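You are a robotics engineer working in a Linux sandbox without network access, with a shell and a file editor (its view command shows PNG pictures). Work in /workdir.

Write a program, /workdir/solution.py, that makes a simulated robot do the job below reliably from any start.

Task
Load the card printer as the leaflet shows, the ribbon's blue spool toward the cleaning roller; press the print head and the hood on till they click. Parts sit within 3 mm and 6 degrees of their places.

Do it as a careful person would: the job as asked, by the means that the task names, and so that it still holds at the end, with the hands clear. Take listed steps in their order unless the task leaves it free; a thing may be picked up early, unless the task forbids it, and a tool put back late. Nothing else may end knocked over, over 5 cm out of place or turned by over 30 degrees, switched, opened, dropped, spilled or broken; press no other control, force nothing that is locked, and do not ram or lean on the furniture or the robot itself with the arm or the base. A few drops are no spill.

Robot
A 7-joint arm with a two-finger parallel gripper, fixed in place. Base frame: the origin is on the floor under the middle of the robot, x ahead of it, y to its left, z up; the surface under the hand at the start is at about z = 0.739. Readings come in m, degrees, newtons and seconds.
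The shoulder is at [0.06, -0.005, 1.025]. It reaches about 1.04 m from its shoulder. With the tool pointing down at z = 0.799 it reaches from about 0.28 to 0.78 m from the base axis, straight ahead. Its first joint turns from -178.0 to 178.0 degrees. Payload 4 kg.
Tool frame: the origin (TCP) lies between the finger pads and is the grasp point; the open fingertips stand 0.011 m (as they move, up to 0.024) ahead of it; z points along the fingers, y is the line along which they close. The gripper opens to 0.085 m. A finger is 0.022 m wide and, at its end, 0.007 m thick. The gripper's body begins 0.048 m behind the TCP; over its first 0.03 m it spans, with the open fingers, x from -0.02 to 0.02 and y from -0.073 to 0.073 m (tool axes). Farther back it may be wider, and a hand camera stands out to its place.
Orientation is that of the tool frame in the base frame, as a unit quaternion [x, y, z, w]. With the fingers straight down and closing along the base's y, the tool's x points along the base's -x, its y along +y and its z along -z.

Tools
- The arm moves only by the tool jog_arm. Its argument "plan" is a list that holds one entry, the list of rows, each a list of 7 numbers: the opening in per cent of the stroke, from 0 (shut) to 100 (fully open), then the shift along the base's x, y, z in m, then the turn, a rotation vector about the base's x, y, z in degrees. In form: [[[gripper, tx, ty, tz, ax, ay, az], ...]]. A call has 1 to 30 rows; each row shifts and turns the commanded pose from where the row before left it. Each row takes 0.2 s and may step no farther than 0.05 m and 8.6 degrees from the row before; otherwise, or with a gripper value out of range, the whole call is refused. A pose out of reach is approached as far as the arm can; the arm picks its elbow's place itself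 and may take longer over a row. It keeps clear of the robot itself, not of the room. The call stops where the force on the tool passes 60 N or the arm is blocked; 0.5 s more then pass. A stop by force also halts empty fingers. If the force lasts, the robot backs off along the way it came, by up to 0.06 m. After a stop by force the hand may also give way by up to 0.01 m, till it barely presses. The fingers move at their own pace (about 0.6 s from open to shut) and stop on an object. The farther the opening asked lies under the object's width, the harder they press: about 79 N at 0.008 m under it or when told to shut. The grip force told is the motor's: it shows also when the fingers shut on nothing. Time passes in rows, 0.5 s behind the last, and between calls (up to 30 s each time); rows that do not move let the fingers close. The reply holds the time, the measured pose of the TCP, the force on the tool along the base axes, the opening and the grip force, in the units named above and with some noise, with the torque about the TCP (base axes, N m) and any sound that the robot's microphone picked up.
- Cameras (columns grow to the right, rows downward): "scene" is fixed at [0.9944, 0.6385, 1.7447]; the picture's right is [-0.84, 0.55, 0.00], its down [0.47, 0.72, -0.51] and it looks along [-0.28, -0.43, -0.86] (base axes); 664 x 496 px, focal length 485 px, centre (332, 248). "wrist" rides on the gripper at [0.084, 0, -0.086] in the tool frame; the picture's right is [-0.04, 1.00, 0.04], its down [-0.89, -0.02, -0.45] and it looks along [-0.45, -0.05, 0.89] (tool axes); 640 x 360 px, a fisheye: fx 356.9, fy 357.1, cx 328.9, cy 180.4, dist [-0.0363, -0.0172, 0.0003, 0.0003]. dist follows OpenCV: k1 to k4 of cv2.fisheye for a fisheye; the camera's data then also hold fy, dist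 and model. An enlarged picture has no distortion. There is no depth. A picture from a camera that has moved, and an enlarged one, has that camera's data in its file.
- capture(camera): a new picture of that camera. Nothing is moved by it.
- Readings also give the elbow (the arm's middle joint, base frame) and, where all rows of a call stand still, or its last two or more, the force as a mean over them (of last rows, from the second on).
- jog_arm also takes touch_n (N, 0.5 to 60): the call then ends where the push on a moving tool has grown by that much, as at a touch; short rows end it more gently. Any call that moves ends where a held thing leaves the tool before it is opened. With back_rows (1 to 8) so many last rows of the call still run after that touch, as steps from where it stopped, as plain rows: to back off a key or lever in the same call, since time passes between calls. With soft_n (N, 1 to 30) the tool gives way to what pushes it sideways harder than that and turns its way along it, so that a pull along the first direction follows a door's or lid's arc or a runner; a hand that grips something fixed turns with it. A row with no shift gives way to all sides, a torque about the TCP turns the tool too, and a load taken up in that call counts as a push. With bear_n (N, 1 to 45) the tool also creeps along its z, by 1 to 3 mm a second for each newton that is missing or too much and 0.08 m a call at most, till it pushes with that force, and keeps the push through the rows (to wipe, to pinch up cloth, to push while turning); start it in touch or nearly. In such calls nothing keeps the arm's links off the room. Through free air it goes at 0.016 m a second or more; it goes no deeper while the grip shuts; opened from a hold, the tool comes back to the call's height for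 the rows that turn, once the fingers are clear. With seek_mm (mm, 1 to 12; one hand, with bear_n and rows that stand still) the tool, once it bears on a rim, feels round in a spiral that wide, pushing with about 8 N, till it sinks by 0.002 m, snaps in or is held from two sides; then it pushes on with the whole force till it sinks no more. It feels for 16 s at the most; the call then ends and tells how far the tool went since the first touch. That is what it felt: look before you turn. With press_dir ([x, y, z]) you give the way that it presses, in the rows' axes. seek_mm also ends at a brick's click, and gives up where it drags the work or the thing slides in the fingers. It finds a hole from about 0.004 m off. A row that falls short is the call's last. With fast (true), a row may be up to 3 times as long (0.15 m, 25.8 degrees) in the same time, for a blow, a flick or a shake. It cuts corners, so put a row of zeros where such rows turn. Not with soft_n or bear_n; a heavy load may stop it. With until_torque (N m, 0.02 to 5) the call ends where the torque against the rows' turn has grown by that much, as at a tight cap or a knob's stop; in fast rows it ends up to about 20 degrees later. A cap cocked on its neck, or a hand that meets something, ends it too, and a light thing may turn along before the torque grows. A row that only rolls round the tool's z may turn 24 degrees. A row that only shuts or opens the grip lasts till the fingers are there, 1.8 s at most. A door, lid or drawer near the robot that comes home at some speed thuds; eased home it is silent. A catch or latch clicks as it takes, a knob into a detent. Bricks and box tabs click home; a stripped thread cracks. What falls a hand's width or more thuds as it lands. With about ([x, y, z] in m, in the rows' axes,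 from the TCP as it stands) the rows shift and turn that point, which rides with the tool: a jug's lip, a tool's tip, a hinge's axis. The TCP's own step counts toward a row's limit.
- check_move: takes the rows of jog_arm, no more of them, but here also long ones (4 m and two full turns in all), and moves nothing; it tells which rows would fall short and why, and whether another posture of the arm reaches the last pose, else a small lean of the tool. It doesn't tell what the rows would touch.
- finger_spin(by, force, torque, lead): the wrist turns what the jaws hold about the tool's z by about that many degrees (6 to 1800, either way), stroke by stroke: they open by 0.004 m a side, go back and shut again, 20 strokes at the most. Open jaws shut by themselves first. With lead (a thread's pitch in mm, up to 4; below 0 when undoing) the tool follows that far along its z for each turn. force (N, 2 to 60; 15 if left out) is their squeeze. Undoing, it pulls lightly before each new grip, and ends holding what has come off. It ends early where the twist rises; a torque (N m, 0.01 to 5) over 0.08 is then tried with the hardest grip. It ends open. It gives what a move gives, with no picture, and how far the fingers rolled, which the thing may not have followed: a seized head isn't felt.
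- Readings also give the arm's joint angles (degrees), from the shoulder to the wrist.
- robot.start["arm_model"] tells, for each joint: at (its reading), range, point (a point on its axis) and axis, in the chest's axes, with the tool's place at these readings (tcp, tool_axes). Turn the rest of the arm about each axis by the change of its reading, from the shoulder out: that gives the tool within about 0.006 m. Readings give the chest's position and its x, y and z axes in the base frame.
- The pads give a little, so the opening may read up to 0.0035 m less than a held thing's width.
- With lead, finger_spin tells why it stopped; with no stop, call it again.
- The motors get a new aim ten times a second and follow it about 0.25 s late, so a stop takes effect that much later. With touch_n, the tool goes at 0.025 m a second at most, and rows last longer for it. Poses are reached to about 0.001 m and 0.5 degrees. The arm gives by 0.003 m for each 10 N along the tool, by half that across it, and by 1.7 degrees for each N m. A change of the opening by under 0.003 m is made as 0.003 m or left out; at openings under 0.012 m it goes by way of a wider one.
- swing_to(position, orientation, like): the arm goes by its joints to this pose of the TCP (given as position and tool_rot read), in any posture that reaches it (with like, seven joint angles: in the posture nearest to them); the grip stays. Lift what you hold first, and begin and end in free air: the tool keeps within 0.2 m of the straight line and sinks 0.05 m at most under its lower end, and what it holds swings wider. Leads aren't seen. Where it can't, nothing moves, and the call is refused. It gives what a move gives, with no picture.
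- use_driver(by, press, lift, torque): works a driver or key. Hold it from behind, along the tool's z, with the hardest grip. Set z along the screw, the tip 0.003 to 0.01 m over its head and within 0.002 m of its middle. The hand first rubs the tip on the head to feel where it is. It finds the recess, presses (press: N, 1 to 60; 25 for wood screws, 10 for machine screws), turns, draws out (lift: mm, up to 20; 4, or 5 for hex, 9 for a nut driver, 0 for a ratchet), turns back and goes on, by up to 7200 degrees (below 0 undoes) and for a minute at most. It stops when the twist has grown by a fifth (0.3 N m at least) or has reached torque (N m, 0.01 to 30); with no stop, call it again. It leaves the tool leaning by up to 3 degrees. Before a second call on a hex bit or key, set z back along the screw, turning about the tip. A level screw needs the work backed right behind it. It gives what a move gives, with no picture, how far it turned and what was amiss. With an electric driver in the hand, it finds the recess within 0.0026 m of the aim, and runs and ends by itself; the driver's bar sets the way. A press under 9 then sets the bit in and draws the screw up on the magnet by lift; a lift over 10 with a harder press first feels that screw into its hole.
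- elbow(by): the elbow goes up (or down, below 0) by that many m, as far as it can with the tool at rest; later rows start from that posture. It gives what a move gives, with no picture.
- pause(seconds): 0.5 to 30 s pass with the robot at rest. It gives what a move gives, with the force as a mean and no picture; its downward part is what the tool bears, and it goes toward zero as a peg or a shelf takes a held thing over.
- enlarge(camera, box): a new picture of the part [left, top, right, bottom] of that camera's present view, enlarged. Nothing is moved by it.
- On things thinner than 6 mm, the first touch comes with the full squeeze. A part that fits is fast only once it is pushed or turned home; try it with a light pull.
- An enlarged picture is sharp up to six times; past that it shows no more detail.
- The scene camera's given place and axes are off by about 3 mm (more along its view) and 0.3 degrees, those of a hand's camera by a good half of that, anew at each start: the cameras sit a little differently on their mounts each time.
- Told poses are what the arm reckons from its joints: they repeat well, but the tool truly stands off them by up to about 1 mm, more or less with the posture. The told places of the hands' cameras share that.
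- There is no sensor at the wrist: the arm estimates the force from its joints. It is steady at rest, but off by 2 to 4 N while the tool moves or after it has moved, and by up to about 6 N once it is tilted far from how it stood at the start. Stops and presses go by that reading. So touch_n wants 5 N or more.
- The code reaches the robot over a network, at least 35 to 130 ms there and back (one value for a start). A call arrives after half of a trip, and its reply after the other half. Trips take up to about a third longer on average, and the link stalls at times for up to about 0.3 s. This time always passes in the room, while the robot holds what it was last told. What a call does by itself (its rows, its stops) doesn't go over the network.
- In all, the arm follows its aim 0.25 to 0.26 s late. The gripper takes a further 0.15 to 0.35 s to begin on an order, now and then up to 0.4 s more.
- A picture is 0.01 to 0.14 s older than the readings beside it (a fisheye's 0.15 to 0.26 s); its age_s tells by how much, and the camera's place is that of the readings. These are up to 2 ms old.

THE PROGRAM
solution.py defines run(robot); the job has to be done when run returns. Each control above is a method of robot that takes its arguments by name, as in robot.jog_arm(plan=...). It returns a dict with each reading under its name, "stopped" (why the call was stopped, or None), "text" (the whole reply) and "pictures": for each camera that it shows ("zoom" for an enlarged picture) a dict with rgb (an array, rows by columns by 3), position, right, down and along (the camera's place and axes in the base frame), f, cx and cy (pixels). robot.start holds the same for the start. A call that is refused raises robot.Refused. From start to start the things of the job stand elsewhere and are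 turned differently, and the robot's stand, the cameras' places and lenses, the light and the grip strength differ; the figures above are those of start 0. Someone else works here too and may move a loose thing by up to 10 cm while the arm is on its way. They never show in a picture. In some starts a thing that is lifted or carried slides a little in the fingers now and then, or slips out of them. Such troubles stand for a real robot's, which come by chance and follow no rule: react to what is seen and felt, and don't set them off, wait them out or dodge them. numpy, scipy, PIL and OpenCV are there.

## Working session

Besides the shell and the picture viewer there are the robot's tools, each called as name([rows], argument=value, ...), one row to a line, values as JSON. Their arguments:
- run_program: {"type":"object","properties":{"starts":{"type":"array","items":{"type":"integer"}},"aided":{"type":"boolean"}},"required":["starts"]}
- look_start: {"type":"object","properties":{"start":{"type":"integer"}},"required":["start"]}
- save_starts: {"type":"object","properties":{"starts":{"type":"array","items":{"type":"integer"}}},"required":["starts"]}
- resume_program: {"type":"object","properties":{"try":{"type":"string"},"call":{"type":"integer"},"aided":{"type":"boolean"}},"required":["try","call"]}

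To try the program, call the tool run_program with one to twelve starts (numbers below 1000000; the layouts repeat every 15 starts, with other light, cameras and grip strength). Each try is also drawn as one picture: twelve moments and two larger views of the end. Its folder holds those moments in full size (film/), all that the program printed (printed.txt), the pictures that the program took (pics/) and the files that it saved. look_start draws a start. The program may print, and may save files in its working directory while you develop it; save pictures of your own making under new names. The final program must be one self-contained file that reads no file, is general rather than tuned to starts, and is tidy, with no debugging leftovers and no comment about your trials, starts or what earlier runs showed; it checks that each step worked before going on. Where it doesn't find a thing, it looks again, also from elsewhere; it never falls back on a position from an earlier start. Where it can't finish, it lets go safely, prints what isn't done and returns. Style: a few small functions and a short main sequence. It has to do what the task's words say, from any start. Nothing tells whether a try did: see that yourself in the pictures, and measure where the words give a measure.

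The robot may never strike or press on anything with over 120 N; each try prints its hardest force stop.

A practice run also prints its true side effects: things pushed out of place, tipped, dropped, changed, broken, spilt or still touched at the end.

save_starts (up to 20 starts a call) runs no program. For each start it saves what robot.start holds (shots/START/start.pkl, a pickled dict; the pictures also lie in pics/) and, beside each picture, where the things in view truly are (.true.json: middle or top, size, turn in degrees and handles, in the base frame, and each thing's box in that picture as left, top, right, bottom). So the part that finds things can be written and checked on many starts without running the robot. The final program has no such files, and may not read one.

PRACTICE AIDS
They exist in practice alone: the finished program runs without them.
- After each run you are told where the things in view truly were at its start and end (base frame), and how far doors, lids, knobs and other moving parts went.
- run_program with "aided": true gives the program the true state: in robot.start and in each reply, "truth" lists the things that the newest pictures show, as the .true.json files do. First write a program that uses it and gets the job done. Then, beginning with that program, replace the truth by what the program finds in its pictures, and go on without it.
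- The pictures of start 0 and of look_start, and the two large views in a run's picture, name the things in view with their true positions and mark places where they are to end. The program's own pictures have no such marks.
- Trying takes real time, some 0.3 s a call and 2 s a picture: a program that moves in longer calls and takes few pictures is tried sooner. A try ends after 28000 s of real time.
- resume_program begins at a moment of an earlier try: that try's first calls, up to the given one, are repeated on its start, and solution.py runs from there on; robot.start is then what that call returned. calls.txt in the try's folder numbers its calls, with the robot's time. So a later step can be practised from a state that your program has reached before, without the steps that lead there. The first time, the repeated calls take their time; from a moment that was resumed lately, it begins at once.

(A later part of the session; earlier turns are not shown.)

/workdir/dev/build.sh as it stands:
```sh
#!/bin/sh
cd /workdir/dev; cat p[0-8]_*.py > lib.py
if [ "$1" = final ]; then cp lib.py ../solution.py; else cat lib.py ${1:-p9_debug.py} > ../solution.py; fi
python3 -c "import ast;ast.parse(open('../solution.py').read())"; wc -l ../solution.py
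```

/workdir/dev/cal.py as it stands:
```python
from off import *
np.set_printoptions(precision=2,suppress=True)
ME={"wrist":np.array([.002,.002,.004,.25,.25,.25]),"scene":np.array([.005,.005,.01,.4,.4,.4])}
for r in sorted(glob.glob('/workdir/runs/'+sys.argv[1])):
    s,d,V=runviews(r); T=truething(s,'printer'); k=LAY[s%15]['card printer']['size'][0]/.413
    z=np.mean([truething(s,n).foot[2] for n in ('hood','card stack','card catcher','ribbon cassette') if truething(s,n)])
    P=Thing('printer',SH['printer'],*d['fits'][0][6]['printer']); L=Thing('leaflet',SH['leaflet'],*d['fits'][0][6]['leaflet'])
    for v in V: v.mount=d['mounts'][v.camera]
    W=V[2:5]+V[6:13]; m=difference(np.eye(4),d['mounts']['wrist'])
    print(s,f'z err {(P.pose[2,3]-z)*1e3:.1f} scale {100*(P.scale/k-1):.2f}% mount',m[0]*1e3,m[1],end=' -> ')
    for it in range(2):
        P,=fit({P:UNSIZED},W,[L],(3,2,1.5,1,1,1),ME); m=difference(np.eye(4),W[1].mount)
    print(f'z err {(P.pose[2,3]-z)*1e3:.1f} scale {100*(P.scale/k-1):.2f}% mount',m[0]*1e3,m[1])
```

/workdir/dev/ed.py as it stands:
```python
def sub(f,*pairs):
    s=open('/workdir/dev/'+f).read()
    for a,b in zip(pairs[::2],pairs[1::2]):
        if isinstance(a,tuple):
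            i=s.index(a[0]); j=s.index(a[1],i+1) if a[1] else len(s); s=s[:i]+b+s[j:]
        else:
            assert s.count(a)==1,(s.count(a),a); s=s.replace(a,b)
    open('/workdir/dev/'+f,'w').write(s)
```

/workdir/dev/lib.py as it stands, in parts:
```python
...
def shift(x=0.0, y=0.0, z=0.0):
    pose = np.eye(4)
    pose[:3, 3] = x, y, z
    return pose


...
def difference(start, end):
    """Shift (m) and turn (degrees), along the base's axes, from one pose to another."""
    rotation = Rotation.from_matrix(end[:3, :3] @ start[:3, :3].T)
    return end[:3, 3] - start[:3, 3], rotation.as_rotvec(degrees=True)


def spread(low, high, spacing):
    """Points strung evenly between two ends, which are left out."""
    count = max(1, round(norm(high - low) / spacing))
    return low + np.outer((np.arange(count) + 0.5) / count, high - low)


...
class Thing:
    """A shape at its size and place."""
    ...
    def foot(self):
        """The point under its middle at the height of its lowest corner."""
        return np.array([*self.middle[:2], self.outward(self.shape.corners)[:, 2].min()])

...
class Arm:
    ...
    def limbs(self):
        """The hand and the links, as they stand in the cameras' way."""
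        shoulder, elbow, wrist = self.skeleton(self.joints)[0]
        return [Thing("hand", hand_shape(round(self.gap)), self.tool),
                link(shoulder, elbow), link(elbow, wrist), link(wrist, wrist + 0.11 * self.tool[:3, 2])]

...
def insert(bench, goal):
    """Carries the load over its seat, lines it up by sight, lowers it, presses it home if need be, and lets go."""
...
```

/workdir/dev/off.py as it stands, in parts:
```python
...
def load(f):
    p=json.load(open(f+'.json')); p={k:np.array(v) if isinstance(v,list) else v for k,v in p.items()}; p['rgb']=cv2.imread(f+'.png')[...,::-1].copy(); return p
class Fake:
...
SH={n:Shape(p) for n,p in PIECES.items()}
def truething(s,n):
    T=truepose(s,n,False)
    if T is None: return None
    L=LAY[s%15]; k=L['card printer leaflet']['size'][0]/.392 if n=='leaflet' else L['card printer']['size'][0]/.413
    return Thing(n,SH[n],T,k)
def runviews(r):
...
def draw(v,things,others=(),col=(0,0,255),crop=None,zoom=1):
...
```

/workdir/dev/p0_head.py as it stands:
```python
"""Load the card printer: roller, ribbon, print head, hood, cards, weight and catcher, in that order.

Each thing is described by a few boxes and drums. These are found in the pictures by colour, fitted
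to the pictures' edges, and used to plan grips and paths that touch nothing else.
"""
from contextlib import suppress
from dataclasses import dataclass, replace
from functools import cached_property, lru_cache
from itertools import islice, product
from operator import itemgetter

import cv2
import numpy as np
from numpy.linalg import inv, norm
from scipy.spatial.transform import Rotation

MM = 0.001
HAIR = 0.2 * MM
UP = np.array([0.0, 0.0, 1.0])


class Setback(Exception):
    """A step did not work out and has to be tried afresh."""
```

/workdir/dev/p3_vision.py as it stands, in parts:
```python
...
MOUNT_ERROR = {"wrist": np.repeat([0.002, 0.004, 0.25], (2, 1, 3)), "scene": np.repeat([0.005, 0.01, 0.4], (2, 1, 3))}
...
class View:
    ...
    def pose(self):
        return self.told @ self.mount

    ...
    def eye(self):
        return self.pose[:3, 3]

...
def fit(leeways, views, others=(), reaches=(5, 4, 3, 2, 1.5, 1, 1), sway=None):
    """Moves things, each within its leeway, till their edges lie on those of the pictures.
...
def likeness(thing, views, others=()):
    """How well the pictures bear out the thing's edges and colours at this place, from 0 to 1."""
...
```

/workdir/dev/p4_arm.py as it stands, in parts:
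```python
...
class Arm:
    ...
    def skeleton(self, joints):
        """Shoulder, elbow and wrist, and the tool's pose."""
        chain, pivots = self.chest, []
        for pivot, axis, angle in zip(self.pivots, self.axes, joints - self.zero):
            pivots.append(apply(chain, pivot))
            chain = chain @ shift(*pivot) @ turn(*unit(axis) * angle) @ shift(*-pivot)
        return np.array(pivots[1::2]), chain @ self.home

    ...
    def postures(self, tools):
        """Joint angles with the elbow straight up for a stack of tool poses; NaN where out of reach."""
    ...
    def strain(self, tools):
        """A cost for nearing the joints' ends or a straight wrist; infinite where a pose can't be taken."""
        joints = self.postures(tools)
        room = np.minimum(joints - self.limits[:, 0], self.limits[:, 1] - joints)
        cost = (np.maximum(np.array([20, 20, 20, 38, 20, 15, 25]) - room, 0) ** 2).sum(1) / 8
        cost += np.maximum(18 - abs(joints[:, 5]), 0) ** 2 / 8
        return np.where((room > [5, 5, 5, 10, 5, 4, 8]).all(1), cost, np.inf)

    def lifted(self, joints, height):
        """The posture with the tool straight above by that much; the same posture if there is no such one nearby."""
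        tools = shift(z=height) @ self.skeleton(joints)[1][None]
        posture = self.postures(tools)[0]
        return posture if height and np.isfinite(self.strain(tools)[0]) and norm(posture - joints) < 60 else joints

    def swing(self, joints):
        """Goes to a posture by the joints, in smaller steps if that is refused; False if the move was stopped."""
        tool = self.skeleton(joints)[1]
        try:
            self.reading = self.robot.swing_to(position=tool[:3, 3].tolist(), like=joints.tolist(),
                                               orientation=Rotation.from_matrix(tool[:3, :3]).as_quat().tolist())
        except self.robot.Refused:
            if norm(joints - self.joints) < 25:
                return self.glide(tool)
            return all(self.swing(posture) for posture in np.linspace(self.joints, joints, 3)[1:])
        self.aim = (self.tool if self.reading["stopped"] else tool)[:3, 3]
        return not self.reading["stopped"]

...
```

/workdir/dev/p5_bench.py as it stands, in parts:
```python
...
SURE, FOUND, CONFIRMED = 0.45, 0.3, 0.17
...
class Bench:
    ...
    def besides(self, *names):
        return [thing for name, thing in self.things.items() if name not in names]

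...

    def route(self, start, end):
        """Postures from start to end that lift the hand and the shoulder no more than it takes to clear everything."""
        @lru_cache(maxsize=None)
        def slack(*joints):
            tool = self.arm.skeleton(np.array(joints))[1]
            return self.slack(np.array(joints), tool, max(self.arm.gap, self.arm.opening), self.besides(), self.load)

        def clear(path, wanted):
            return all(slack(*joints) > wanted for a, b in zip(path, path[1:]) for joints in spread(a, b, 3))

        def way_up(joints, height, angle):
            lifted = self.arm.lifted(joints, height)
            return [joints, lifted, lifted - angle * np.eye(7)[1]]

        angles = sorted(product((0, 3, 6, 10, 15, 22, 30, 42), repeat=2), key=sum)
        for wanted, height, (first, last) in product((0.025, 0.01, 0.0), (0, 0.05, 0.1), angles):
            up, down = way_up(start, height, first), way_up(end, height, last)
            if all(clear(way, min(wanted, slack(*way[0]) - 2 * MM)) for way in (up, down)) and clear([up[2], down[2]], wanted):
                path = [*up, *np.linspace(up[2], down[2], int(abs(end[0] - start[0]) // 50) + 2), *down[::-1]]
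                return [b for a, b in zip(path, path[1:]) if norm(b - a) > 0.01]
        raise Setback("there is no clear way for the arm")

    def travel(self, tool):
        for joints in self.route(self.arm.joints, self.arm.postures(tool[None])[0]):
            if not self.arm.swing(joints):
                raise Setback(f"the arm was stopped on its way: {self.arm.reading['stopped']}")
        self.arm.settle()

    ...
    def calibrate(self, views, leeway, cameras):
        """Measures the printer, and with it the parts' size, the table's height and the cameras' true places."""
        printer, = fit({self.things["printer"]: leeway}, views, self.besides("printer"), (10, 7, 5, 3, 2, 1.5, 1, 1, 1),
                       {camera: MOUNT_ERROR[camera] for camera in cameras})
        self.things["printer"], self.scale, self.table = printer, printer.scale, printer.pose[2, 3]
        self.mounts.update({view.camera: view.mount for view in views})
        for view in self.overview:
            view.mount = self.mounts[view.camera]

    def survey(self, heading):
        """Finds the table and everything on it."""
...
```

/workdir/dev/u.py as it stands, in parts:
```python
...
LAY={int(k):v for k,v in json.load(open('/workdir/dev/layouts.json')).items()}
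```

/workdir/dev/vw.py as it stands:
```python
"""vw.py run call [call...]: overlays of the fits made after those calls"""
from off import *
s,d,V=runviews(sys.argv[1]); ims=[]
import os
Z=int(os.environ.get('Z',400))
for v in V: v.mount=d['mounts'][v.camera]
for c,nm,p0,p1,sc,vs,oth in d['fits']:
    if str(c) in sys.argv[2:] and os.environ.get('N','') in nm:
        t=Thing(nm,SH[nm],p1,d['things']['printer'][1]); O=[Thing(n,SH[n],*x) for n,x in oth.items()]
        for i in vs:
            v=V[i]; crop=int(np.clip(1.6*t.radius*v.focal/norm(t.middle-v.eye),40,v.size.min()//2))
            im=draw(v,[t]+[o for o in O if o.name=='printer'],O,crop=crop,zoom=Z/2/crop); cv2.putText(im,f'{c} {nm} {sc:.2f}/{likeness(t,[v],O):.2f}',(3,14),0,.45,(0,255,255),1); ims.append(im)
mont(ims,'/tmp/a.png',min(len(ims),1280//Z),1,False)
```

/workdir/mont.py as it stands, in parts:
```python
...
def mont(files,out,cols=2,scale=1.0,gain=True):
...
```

```bash
cd /workdir/dev; python3 tr.py 018_start31 144 155 | cut -c1-120; echo; python3 tr.py 018_start23 66 98 | cut -c1-120; echo; python3 tr.py 018_start23 225 254 | cut -c1-120; Z=420 python3 vw.py 018_start23 72 143 233
```

```text
144 settle<travel [0.0 0.0 0.0] g50 [641.2 -366.6 829.9] F[-2.3 0.5 -0.1] gap49.6/0 
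   fit print head [47] 0.74 [-0.1 -0.6 0.0] [-0.0 0.0 -0.1]
146 glide<pick [1.5 -0.1 -60.2] g50 [642.3 -366.5 770.0] F[-0.4 1.7 0.6] gap49.6/0 
   fit print head [48] 0.73 [0.4 0.1 0.0] [-0.0 0.0 -0.2]
148 glide<pick [0.8 -0.0 -0.3] g50 [643.9 -366.5 769.4] F[0.0 -0.5 -0.8] gap49.6/0 
149 settle<set_jaws [0.0 0.0 0.0] g16 [644.0 -366.6 769.6] F[-0.7 0.4 -0.5] gap28.0/83 
150 glide<rise [0.0 0.0 35.0] g16 [643.8 -366.7 804.4] F[-1.5 -0.2 -1.6] gap28.0/82 
151 swing<travel<set_down  [645.5 -364.7 855.1] F[0.6 -1.4 -2.7] gap28.0/82 
152 swing<travel<set_down  [657.1 -372.0 1126.1] F[0.2 -0.5 -0.3] gap28.0/83 
153 swing<travel<set_down   REFUSED it found no way there; nothing moved
154 swing<<genexpr><swing  [641.4 -371.8 1147.7] F[0.7 -1.7 0.1] gap15.6/0 the held thing left the tool; the commanded p
155 settle<recover [0.0 0.0 0.0] g16 [641.5 -371.3 1148.0] F[0.6 -1.0 -0.7] gap15.6/0 

66 settle<travel [0.0 0.0 0.0] g0 [603.2 12.2 914.8] F[0.9 0.2 1.7] gap12.2/38 
   fit cleaning roller [22, 23] 0.57 [1.3 -2.1 0.3] [-2.1 1.8 1.7]
   68 SIGHT in hand [ 0.78 2.68 -0.86] [-0.88 -2.34 -1.41] printer [ 0.01 -0.06] -0.03
69 glide<insert [-3.2 -0.5 -5.6] g0 [600.3 11.9 909.5] F[0.8 -0.2 1.8] gap12.2/38 
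70 glide<insert [-0.3 -0.2 -25.3] g0 [599.5 11.4 884.2] F[0.8 -0.7 0.8] gap12.2/38 
   fit cleaning roller [24, 25] 0.60 [0.7 -0.0 0.7] [0.2 -0.7 -1.1]
   72 SIGHT in hand [ 1.13 0.1 -0.67] [0.16 1.39 1.21] printer [-0.01 0.04] -0.00
73 glide<line_up [0.5 0.6 -1.7] g0 [600.2 11.8 882.3] F[0.3 -1.4 0.8] gap12.2/38 
74 glide<lower [-0.2 0.2 -35.8] g0 [601.4 11.3 876.9] F[-0.5 -1.3 2.7] gap12.2/38 stopped in row 7: the force on the too
75 glide<press [-0.1 0.0 -2.7] g0 [601.1 11.2 876.9] F[-0.3 -1.5 5.5] gap12.2/38 
76 glide<press [-0.1 -0.0 -1.8] g0 [601.4 11.4 876.8] F[-1.7 -2.1 8.3] gap12.2/38 
77 glide<press [-0.4 -0.1 -1.5] g0 [601.3 11.5 876.6] F[-0.9 -2.1 9.0] gap12.2/38 
78 glide<press [-0.2 -0.1 -1.5] g0 [601.2 11.5 876.5] F[-2.3 -2.3 12.2] gap12.2/38 
79 ease<lower [0.6 0.5 7.1] g0 [600.9 11.3 877.1] F[0.7 -2.0 3.3] gap12.2/38 
80 glide<insert [-0.9 0.7 6.4] g0 [598.9 13.0 881.9] F[0.0 -0.4 -0.1] gap12.2/38 
   fit cleaning roller [26, 27] 0.53 [-0.3 -0.2 0.2] [-0.2 0.3 0.4]
   82 SIGHT in hand [-0.07 -0.07 -0.16] [ 0.45 -0.04 -0.09] printer [-0.26 0.4 ] -0.04
83 glide<line_up [0.8 -0.3 0.4] g0 [600.1 13.1 883.0] F[-0.1 -0.3 0.5] gap12.2/38 
84 glide<line_up [-0.4 -0.4 -0.7] g0 [599.3 12.3 882.3] F[0.4 -1.0 0.7] gap12.2/37 
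85 glide<line_up [0.4 0.4 0.0] g0 [599.9 12.9 881.9] F[0.7 -0.6 1.0] gap12.2/38 
86 glide<lower [-0.2 -0.2 -35.6] g0 [600.6 13.2 878.2] F[1.3 -1.3 2.4] gap12.2/38 stopped in row 6: the force on the too
87 glide<press [0.1 -0.1 -2.9] g0 [600.6 13.2 878.0] F[0.4 -1.5 6.3] gap12.2/38 
88 glide<press [-0.1 -0.2 -1.6] g0 [600.6 13.0 878.0] F[0.5 -0.6 9.4] gap12.2/38 
89 glide<press [-0.0 -0.0 -1.5] g0 [600.7 13.0 877.9] F[0.3 -0.7 11.0] gap12.2/37 
90 glide<press [-0.1 -0.0 -1.5] g0 [600.8 12.9 877.8] F[-0.1 -0.6 12.5] gap12.2/38 
91 ease<lower [0.3 0.1 7.0] g0 [600.5 12.1 877.5] F[1.3 -1.6 1.5] gap12.2/38 
92 glide<insert [-0.8 0.6 5.8] g0 [599.5 13.2 883.1] F[1.9 -1.0 -0.3] gap12.2/38 
   fit cleaning roller [28, 29] 0.58 [-0.2 -0.2 0.1] [-0.2 -0.1 0.1]
   94 SIGHT in hand [ 0.3 0.04 -0.2 ] [0.17 0.75 0.54] printer [-0.01 -0.01] 0.02
95 glide<line_up [0.5 -0.2 -1.0] g0 [600.0 13.1 882.0] F[1.4 -0.7 0.2] gap12.2/38 
96 glide<lower [-0.0 -0.1 -35.9] g0 [600.7 12.6 851.6] F[-0.2 -0.6 10.7] gap12.2/38 
97 ease<lower [0.2 -0.7 4.8] g0 [600.6 12.3 851.7] F[1.9 -0.2 3.0] gap12.2/38 
98 ease<let_go [-0.1 -0.3 0.1] g0 [600.5 12.2 851.6] F[1.5 -0.4 3.2] gap12.2/38 

225 swing<travel<insert  [650.2 -102.5 1022.2] F[1.0 -0.5 -1.8] gap28.1/38 
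226 swing<travel<insert  [641.2 -98.4 919.3] F[0.1 -1.1 -1.1] gap28.1/38 
227 settle<travel [0.0 0.0 0.0] g16 [641.3 -98.3 919.8] F[0.1 -1.0 -1.1] gap28.1/38 
   fit print head [65, 66] 0.49 [-0.7 -1.8 0.8] [-0.2 -0.6 0.3]
   229 SIGHT in hand [ 0.73 0.83 -1.63] [ 0.46 0.58 -0.43] printer [ 0.57 -0.04] 0.30
230 glide<insert [1.4 0.0 -6.6] g16 [642.9 -98.2 913.0] F[1.0 -1.9 -1.1] gap28.1/38 
231 glide<insert [-0.2 -0.1 -24.8] g16 [642.7 -98.3 888.0] F[0.4 -1.1 0.2] gap28.1/38 
   fit print head [67, 68] 0.45 [-0.5 -0.4 -2.8] [0.2 0.6 1.4]
   233 SIGHT in hand [1.2 0.41 1.92] [-0.51 0.17 -0.31] printer [ 0.04 -0.02] -0.01
234 glide<line_up [0.1 -0.1 1.4] g16 [642.8 -98.2 890.1] F[0.9 -0.9 -0.7] gap28.1/38 
235 glide<lower [-0.0 -0.2 -41.7] g16 [642.4 -98.6 864.4] F[0.7 -1.1 -0.1] gap28.1/38 stopped in row 13: the force on th
236 glide<press [-0.0 -0.0 -3.0] g16 [642.6 -98.5 864.4] F[-0.1 -1.0 3.8] gap28.1/38 
237 glide<press [-0.1 -0.0 -3.0] g16 [642.7 -98.6 864.4] F[-1.6 -1.0 7.8] gap28.1/38 
238 glide<press [-0.4 0.0 -3.0] g16 [642.8 -98.6 864.4] F[-3.4 -0.8 11.2] gap28.1/38 
239 glide<press [-0.6 0.0 -3.0] g16 [642.9 -98.6 864.4] F[1.2 -0.9 16.7] gap27.7/37 
240 glide<press [-0.2 0.0 -3.0] g16 [642.8 -98.9 864.4] F[-1.8 -1.0 22.4] gap28.1/37 
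241 glide<press [-0.4 0.0 -3.0] g16 [642.9 -99.0 864.3] F[-1.4 -0.8 25.6] gap28.1/38 
242 glide<press [-0.7 0.0 -3.0] g16 [642.8 -98.9 864.2] F[-0.3 -0.5 29.7] gap28.1/38 
243 glide<press [-0.4 0.0 -3.0] g16 [642.8 -98.9 864.1] F[-4.3 0.0 31.1] gap28.1/38 
244 glide<press [-0.7 0.1 -3.0] g16 [642.7 -98.9 864.0] F[-3.3 0.2 35.4] gap28.1/37 
245 glide<press [-0.5 0.1 -3.0] g16 [642.7 -98.9 863.9] F[-4.4 -0.1 40.0] gap28.1/38 
246 glide<press [-0.7 0.2 -3.0] g16 [642.9 -98.6 863.6] F[-4.1 -0.8 44.1] gap28.1/38 
247 glide<press [-0.6 0.0 -2.2] g16 [642.8 -98.6 863.6] F[-3.9 0.2 48.2] gap28.1/38 
248 glide<press [-0.6 0.2 -1.5] g16 [642.8 -98.6 863.5] F[-0.4 -0.8 50.2] gap28.1/38 
249 glide<press [-0.4 0.0 -1.5] g16 [642.8 -98.5 863.5] F[-2.4 -0.5 49.8] gap28.1/38 
250 glide<press [-0.5 0.1 -1.5] g16 [642.7 -98.5 863.4] F[-2.1 0.1 55.0] gap28.1/38 
251 ease<lower [7.1 -0.7 38.7] g16 [643.4 -98.1 864.4] F[1.5 -0.1 0.6] gap28.1/37 
252 glide<insert [-0.6 -0.3 26.0] g16 [642.6 -98.7 889.5] F[0.9 -1.6 -2.6] gap28.1/38 
   fit print head [69, 70] 0.46 [-1.2 -1.0 0.3] [-0.6 1.4 0.0]
   254 SIGHT in hand [-0.01 1.17 -0.85] [-1.34 0.69 0.67] printer [ 0.07 -0.08] -0.01
```

View /tmp/a.png

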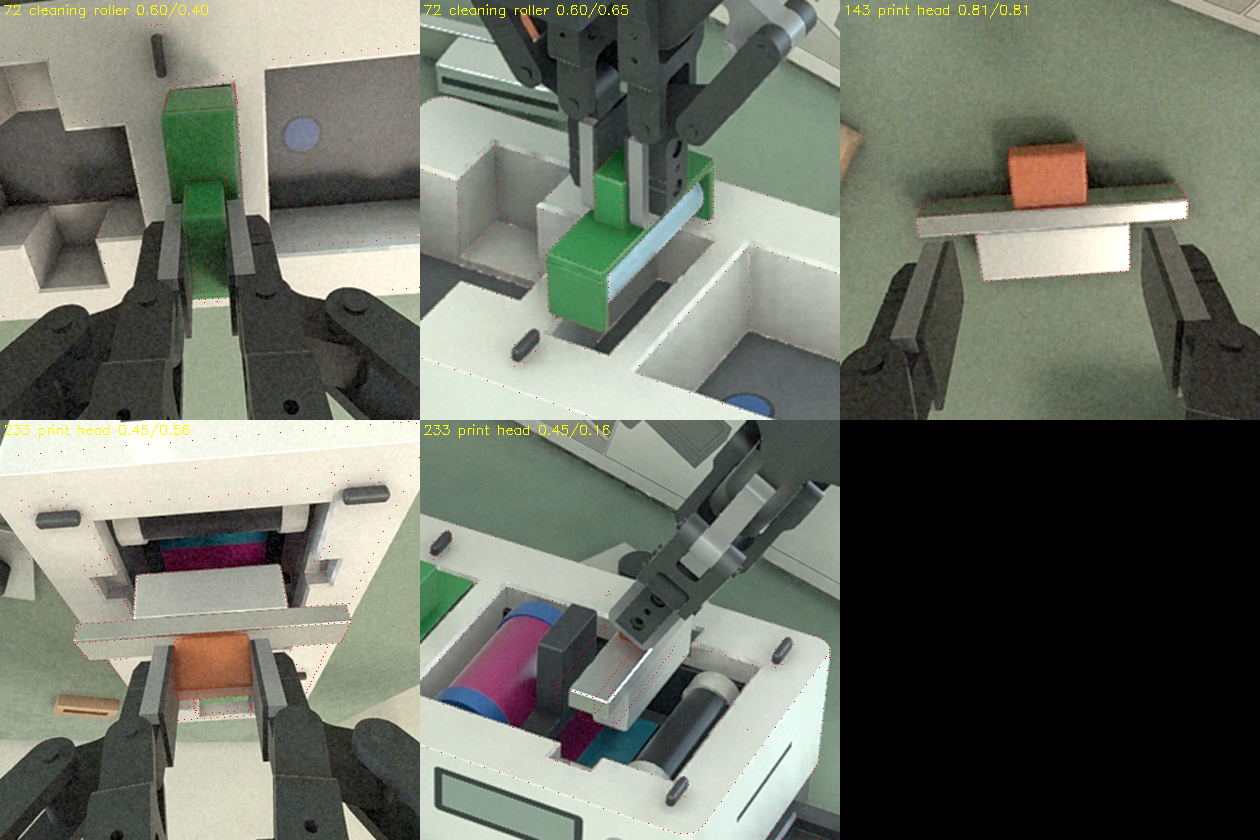

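```bash
cd /workdir/dev; python3 cal.py '018*' | cut -c1-160; cat > /tmp/c.py <<'E'
import sys; sys.path.insert(0,'/workdir/dev')
from off import *
s,d,V=runviews('018_start23')
for v in V: v.mount=d['mounts'][v.camera]
P=Thing('printer',SH['printer'],*d['fits'][0][6]['printer']); L=Thing('leaflet',SH['leaflet'],*d['fits'][0][6]['leaflet'])
print(difference(np.eye(4),d['mounts']['scene']),[round(float(likeness(P,[v],[L])),2) for v in V[2:13]])
print([v.limbs[0].pose[:3,3].round(2) for v in V[2:13]])
ims=[]
for i in (3,7,8,9,10,11):
    im=draw(V[i],[P],[L]); ims.append(im)
mont(ims,'/tmp/a.png',2,1,False)
E
python3 /tmp/c.py
```

```text
11 z err -0.3 scale -0.08% mount [-1.8  -0.13 -0.14] [-0.03 -0.   -0.07] -> z err -0.3 scale -0.07% mount [-1.83 -0.13 -0.16] [-0.03  0.   -0.07]
13 z err -0.3 scale -0.21% mount [ 0.07 -0.73  3.71] [ 0.06 -0.13  0.19] -> z err -0.4 scale -0.22% mount [ 0.09 -0.75  3.76] [ 0.05 -0.13  0.19]
14 z err -0.4 scale 0.14% mount [-1.16 -1.25  0.71] [ 0.24  0.16 -0.14] -> z err -0.4 scale 0.15% mount [-1.19 -1.23  0.7 ] [ 0.24  0.17 -0.14]
15 z err -0.5 scale -0.04% mount [0.19 0.39 0.92] [0.08 0.05 0.09] -> z err -0.5 scale -0.04% mount [0.2  0.42 0.93] [0.08 0.05 0.09]
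23 z err -3.8 scale 0.42% mount [0.09 1.26 0.66] [ 0.3  -0.01  0.05] -> z err -0.3 scale -0.12% mount [-1.55  0.18 -0.77] [-0.08 -0.    0.01]
31 z err 0.1 scale -0.06% mount [-2.17 -1.35 -2.75] [ 0.1  -0.04 -0.07] -> z err 0.1 scale -0.05% mount [-2.19 -1.34 -2.8 ] [ 0.1  -0.03 -0.08]
7 z err 0.3 scale 0.10% mount [-0.98 -0.82  0.9 ] [ 0.05 -0.05  0.06] -> z err 0.3 scale 0.10% mount [-0.98 -0.83  0.9 ] [ 0.05 -0.05  0.07]
9 z err -1.4 scale 0.20% mount [ 1.75 -1.72 -0.74] [-0.05 -0.16  0.45] -> z err -1.4 scale 0.20% mount [ 1.78 -1.78 -0.75] [-0.06 -0.16  0.46]
(array([ 0.0107,  0.0031, -0.0065]), array([ 0.1494, -0.0433, -0.4057])) [0.79, 0.84, 0.74, 0.81, 0.81, 0.24, 0.26, 0.4, 0.67, 0.74, 0.56]
[array([0.56, 0.3 , 1.14]), array([ 0.56, -0.01,  1.14]), array([ 0.56, -0.33,  1.14]), array([ 0.56, -0.33,  1.14]), array([ 0.56, -0.33,  1.14]), array([ 0.62, -0.  ,  0.98]), array([ 0.56, -0.05,  0.97]), array([ 0.63, -0.03,  0.98]), array([ 0.57, -0.04,  0.97]), array([0.57, 0.01, 0.97]), array([ 0.62, -0.05,  0.98])]
```

View /tmp/a.png

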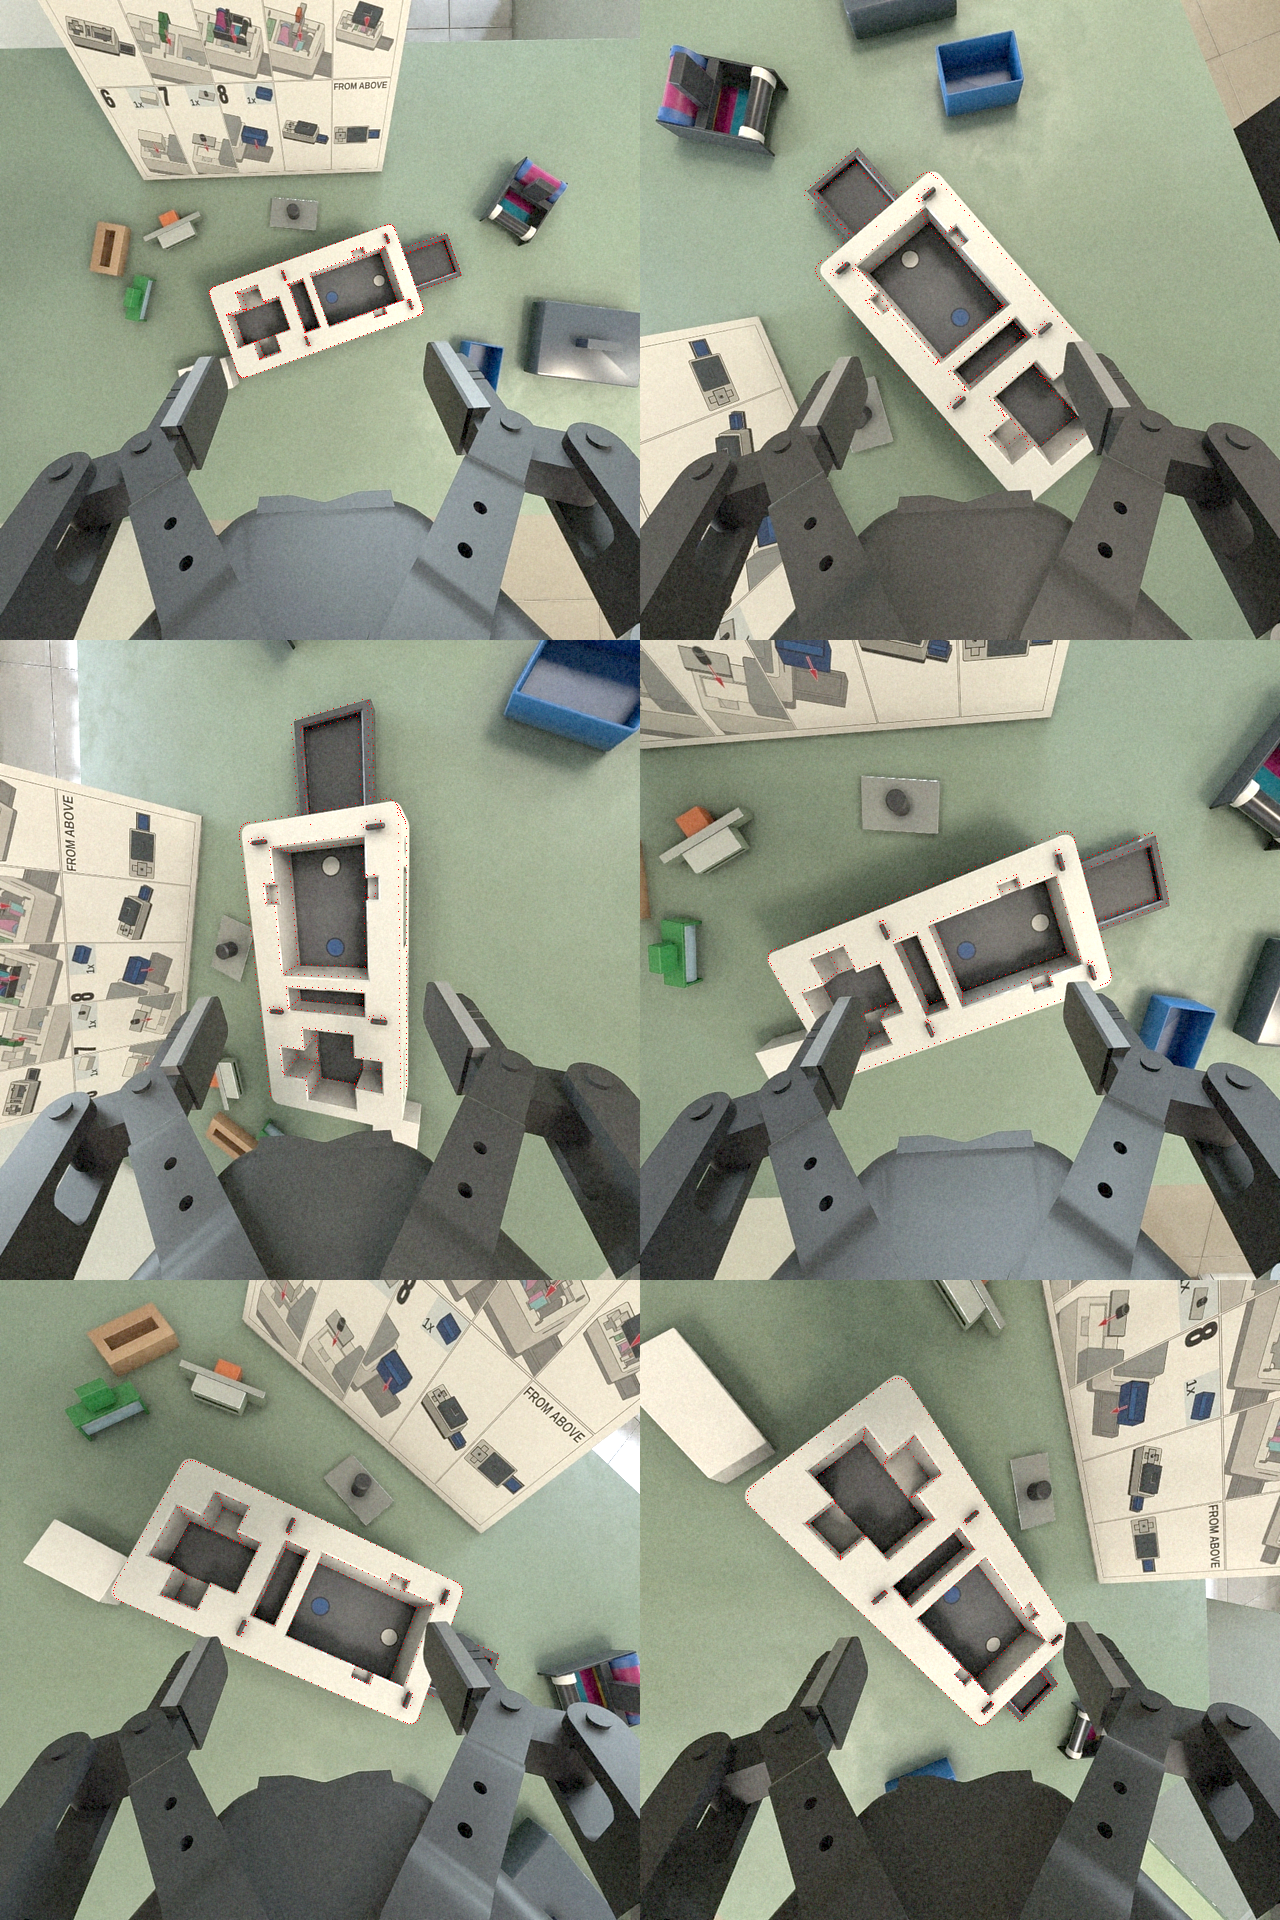

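```bash
cd /workdir/dev; cat > carry.py <<'E'
import pickle,glob,sys,numpy as np
for r in sorted(glob.glob('/workdir/runs/'+sys.argv[1])):
    d=pickle.load(open(r+'/log.pkl','rb')); out=[]; cur=None; last=None; vs=[]
    for i,(n,k,rep,st) in enumerate(d['calls'],1):
        if 'position' not in rep: continue
        if n=='swing_to' and rep['gripper_force']>5:
            cur=max(cur or 0,rep['position'][2]); vs.append(np.linalg.norm(np.subtract(rep['position'],last['position']))/(rep['t']-last['t']))
        elif cur: out.append(round((cur-.739)*100)); cur=None
        last=rep
    print(r[-11:],out,round(max(vs),2))
E
python3 carry.py '01[78]*'; python3 - <<'E'
import pickle,numpy as np
d=pickle.load(open('/workdir/runs/018_start31/log.pkl','rb'))
for i in range(149,154): n,k,rep,st=d['calls'][i]; print(i+1,rep.get('t'),np.round(k.get('like',rep.get('joint angles'))))
E
```

```text
/017_start0 [21] 0.1
017_start16 [18, 11, 22] 0.08
/017_start2 [22, 23, 28, 24, 23, 23, 25] 0.16
017_start20 [23, 22, 9, 42, 21, 18, 20, 18] 0.15
017_start21 [21, 24, 10, 16, 22, 23, 26, 21, 17, 18, 17] 0.17
/017_start4 [20, 25, 27, 21, 21, 21, 25] 0.16
018_start11 [20, 16, 21, 28, 24, 24, 21, 25, 29] 0.16
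018_start13 [17, 22] 0.09
018_start14 [21, 26, 6, 28, 22, 23, 19, 20] 0.16
018_start15 [21, 26, 21, 25, 23, 23, 27] 0.16
018_start23 [23, 25, 28, 28, 34, 23] 0.11
018_start31 [18, 11, 22, 39] 0.15
/018_start7 [23, 24, 31, 24, 19, 21, 18] 0.15
/018_start9 [21, 56, 22, 23, 25, 26, 19, 27] 0.2
150 332.3 [-34.  65.  -2.  42.  -1.  72.  61.]
151 334.0 [-33.  62.   0.  38.  -3.  78.  61.]
152 335.8 [-33.  40.   0.  38.  -3.  78.  61.]
153 None [-37.   1.   0.  80.   4.  57. -87.]
154 337.9 [-35.  20.  -0.  59.   1.  67. -13.]
```

```bash
cd /workdir/dev; cat > /tmp/e.py <<'E'
import sys; sys.path.insert(0,'/workdir/dev')
from ed import sub
sub('p4_arm.py',('    def lifted(','    def swing('),'''    def ways_up(self, joints):
        """Chains of postures that lift the tool straight up and then by the shoulder, with the heights they reach."""
        tools = np.array([shift(z=height) for height in (0.05, 0.1)]) @ self.skeleton(joints)[1]
        lifts = [lift for lift in self.postures(tools)[np.isfinite(self.strain(tools))] if norm(lift - joints) < 60]
        for lift, angle in product([joints, *lifts], (0, 2, 4, 7, 10, 14, 20, 30, 42)):
            raised = lift - angle * np.eye(7)[1]
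            yield self.skeleton(raised)[1][2, 3], [joints, lift, raised]

''')
sub('p5_bench.py',('    def route(self','    def travel('),'''    def route(self, start, end):
        """Postures from start to end that go no higher than it takes to clear everything, above all with a load."""
        @lru_cache(maxsize=None)
        def slack(*joints):
            tool = self.arm.skeleton(np.array(joints))[1]
            return self.slack(np.array(joints), tool, max(self.arm.gap, self.arm.opening), self.besides(), self.load)

        def clear(path, margin):
            return all(slack(*joints) > margin for a, b in zip(path, path[1:]) for joints in spread(a, b, 3))

        def cost(option):
            margin, (first, _), (last, _) = option
            return max(first, last) + (first + last) / 4 - margin * (6 if self.load else 30)

        for margin, (_, up), (_, down) in sorted(product((0.025, 0.012, 0), *map(self.arm.ways_up, (start, end))), key=cost):
            if all(clear(way, min(margin, slack(*way[0]) - 2 * MM)) for way in (up, down)) and clear([up[2], down[2]], margin):
                path = [*up, *np.linspace(up[2], down[2], int(abs(end[0] - start[0]) // 50) + 2), *down[::-1]]
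                return [b for a, b in zip(path, path[1:]) if norm(b - a) > 0.01]
        raise Setback("there is no clear way for the arm")

''',
('        printer, = fit({self.things["printer"]: leeway}','        self.things["printer"], self.scale'),'''        printer, others = self.things["printer"], self.besides("printer")
        for reaches in ((12, 12, 10, 10, 8, 8), (7, 6, 5, 4, 3, 3), (3, 2, 1.5, 1, 1, 1)):
            printer, = fit({printer: leeway}, views, others, reaches, {camera: MOUNT_ERROR[camera] for camera in cameras})
        if sum(likeness(printer, [view], others) < SURE for view in views) > 1:
            raise Setback("the pictures do not agree on the printer's place")
''')
E
python3 /tmp/e.py; ./build.sh; cat > cal2.py <<'E'
"""replays the survey's vision on a run's pictures"""
from off import *
np.set_printoptions(precision=2,suppress=True)
for r in [r for a in sys.argv[1:] for r in sorted(glob.glob('/workdir/runs/'+a))]:
    s,d,V=runviews(r); k=LAY[s%15]['card printer']['size'][0]/.413; t0=time.time()
    z=np.mean([truething(s,n).foot[2] for n in ('hood','card stack','card catcher','ribbon cassette') if truething(s,n)])
    b=Bench(Fake(pickle.load(open(f'../shots/{s}/start.pkl','rb')))); b.shapes=SH; it=iter(V)
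    def look(*a,**k):
        v=next(it); v.mount=b.mounts[v.camera]; return v
    b.look=b.look_down_on=look; b.withdraw=lambda:0; b.arm.rise=lambda *a,**k:0; b.search_table=lambda n:(0,None)
    b.arm.reading=dict(b.arm.reading,position=V[0].limbs[0].pose[:3,3])
    b.survey(0); P=b.things['printer']
    print(s,f'z err {(P.pose[2,3]-z)*1e3:.1f} scale {100*(P.scale/k-1):.2f}%',*[f"{likeness(P,[v],b.besides('printer')):.2f}" for v in V[2:5]+V[6:13]],f'{time.time()-t0:.0f}s',flush=True)
E
python3 cal2.py '018*' > /tmp/o1 2>&1 & python3 cal2.py '017*' '016*'; wait; cat /tmp/o1
```

```text
1321 ../solution.py
0 z err -0.8 scale -0.09% 0.75 0.77 0.69 0.80 0.45 0.67 0.74 0.73 0.80 0.71 26s
16 z err 0.2 scale 0.04% 0.70 0.82 0.72 0.78 0.79 0.80 0.77 0.79 0.77 0.78 29s
2 z err 0.2 scale 0.14% 0.77 0.82 0.00 0.79 0.76 0.81 0.79 0.83 0.80 0.82 28s
20 z err -0.0 scale -0.01% 0.78 0.77 0.78 0.82 0.76 0.71 0.81 0.77 0.80 0.77 26s
21 z err 0.4 scale -0.04% 0.49 0.86 0.71 0.85 0.81 0.82 0.84 0.83 0.79 0.82 30s
4 z err -0.5 scale 0.10% 0.77 0.84 0.83 0.78 0.83 0.82 0.83 0.84 0.84 0.83 31s
10 z err 0.5 scale 0.06% 0.78 0.84 0.81 0.83 0.79 0.74 0.83 0.79 0.82 0.79 28s
12 z err -0.2 scale 0.04% 0.75 0.82 0.80 0.80 0.75 0.80 0.79 0.82 0.82 0.78 32s
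3 z err 0.1 scale -0.06% 0.73 0.83 0.78 0.78 0.80 0.79 0.80 0.81 0.82 0.79 31s
11 z err -0.3 scale -0.07% 0.78 0.80 0.75 0.79 0.80 0.75 0.82 0.81 0.78 0.81 31s
13 z err -0.4 scale -0.21% 0.76 0.77 0.67 0.80 0.71 0.74 0.76 0.79 0.77 0.77 23s
14 z err -0.4 scale 0.15% 0.76 0.81 0.80 0.84 0.79 0.78 0.83 0.78 0.78 0.77 33s
15 z err -0.4 scale -0.04% 0.80 0.78 0.76 0.79 0.79 0.79 0.80 0.78 0.81 0.78 26s
Traceback (most recent call last):
  File "/workdir/dev/cal2.py", line 12, in <module>
    b.survey(0); P=b.things['printer']
    ~~~~~~~~^^^
  File "<string>", line 973, in survey
  File "<string>", line 954, in calibrate
off.Setback: the pictures do not agree on the printer's place
```

```bash
cd /workdir/dev; cat > cal3.py <<'E'
from off import *
np.set_printoptions(precision=1,suppress=True)
class Stop(Exception): pass
for r in [r for a in sys.argv[1:] for r in sorted(glob.glob('/workdir/runs/'+a))]:
    s,d,V=runviews(r); k=LAY[s%15]['card printer']['size'][0]/.413
    z=np.mean([truething(s,n).foot[2] for n in ('hood','card stack','card catcher','ribbon cassette') if truething(s,n)])
    b=Bench(Fake(pickle.load(open(f'../shots/{s}/start.pkl','rb')))); b.shapes=SH; it=iter(V)
    def look(*a,**k):
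        v=next(it); v.mount=b.mounts[v.camera]; return v
    b.look=b.look_down_on=look; b.withdraw=lambda:0; b.arm.rise=lambda *a,**k:0; b.search_table=lambda n:(0,None)
    b.arm.reading=dict(b.arm.reading,position=V[0].limbs[0].pose[:3,3]); cal=b.calibrate
    def calibrate(views,leeway,cams):
        if len(cams)==1:
            try: cal(views,leeway,cams)
            except Setback: print('scene failed')
            return
        m=[v.mount for v in views]; print(s,'start',round((b.things['printer'].pose[2,3]-z)*1e3,1),[round(float(likeness(b.things['printer'],[v])),2) for v in views])
        for reach in (12,8,5,3):
            P=b.things['printer']; o=[]
            for v,x in zip(views,m): v.mount=x
            for i in range(7):
                P,=fit({P:leeway},views,b.besides('printer'),(reach,)*3,MOUNT_ERROR); o.append((P.pose[2,3]-z)*1e3)
            print(reach,np.array(o),round(likeness(P,views),2))
    b.calibrate=calibrate; b.survey(0)
E
python3 cal3.py 018_start23 > /tmp/o1 2>&1 & python3 cal3.py 017_start0; wait; cat /tmp/o1
```

```text
0 start -1.3 [0.75, 0.81, 0.68, 0.78, 0.79, 0.79, 0.76, 0.5, 0.54, 0.8]
12 [ 0.4  0.1 -0.1 -0.1 -0.1 -0.1 -0.1] 0.82
8 [ 0.3  0.1 -0.  -0.1 -0.  -0.  -0.1] 0.82
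5 [ 0.1  0.   0.  -0.  -0.  -0.  -0. ] 0.81
3 [ 0.  -0.1 -0.1 -0.1 -0.2 -0.2 -0.2] 0.82
23 start -3.4 [0.75, 0.85, 0.69, 0.21, 0.61, 0.53, 0.39, 0.43, 0.2, 0.81]
12 [ 0.6 -0.2 -0.4 -0.5 -0.6 -0.5 -0.6] 0.78
8 [ 0.3 -0.1 -0.2 -0.2 -0.2 -0.2 -0.2] 0.81
5 [ 0.2 -0.2 -0.3 -0.3 -0.3 -0.3 -0.4] 0.81
3 [ 0.1 -0.2 -0.3 -0.3 -0.3 -0.3 -0.3] 0.81
```

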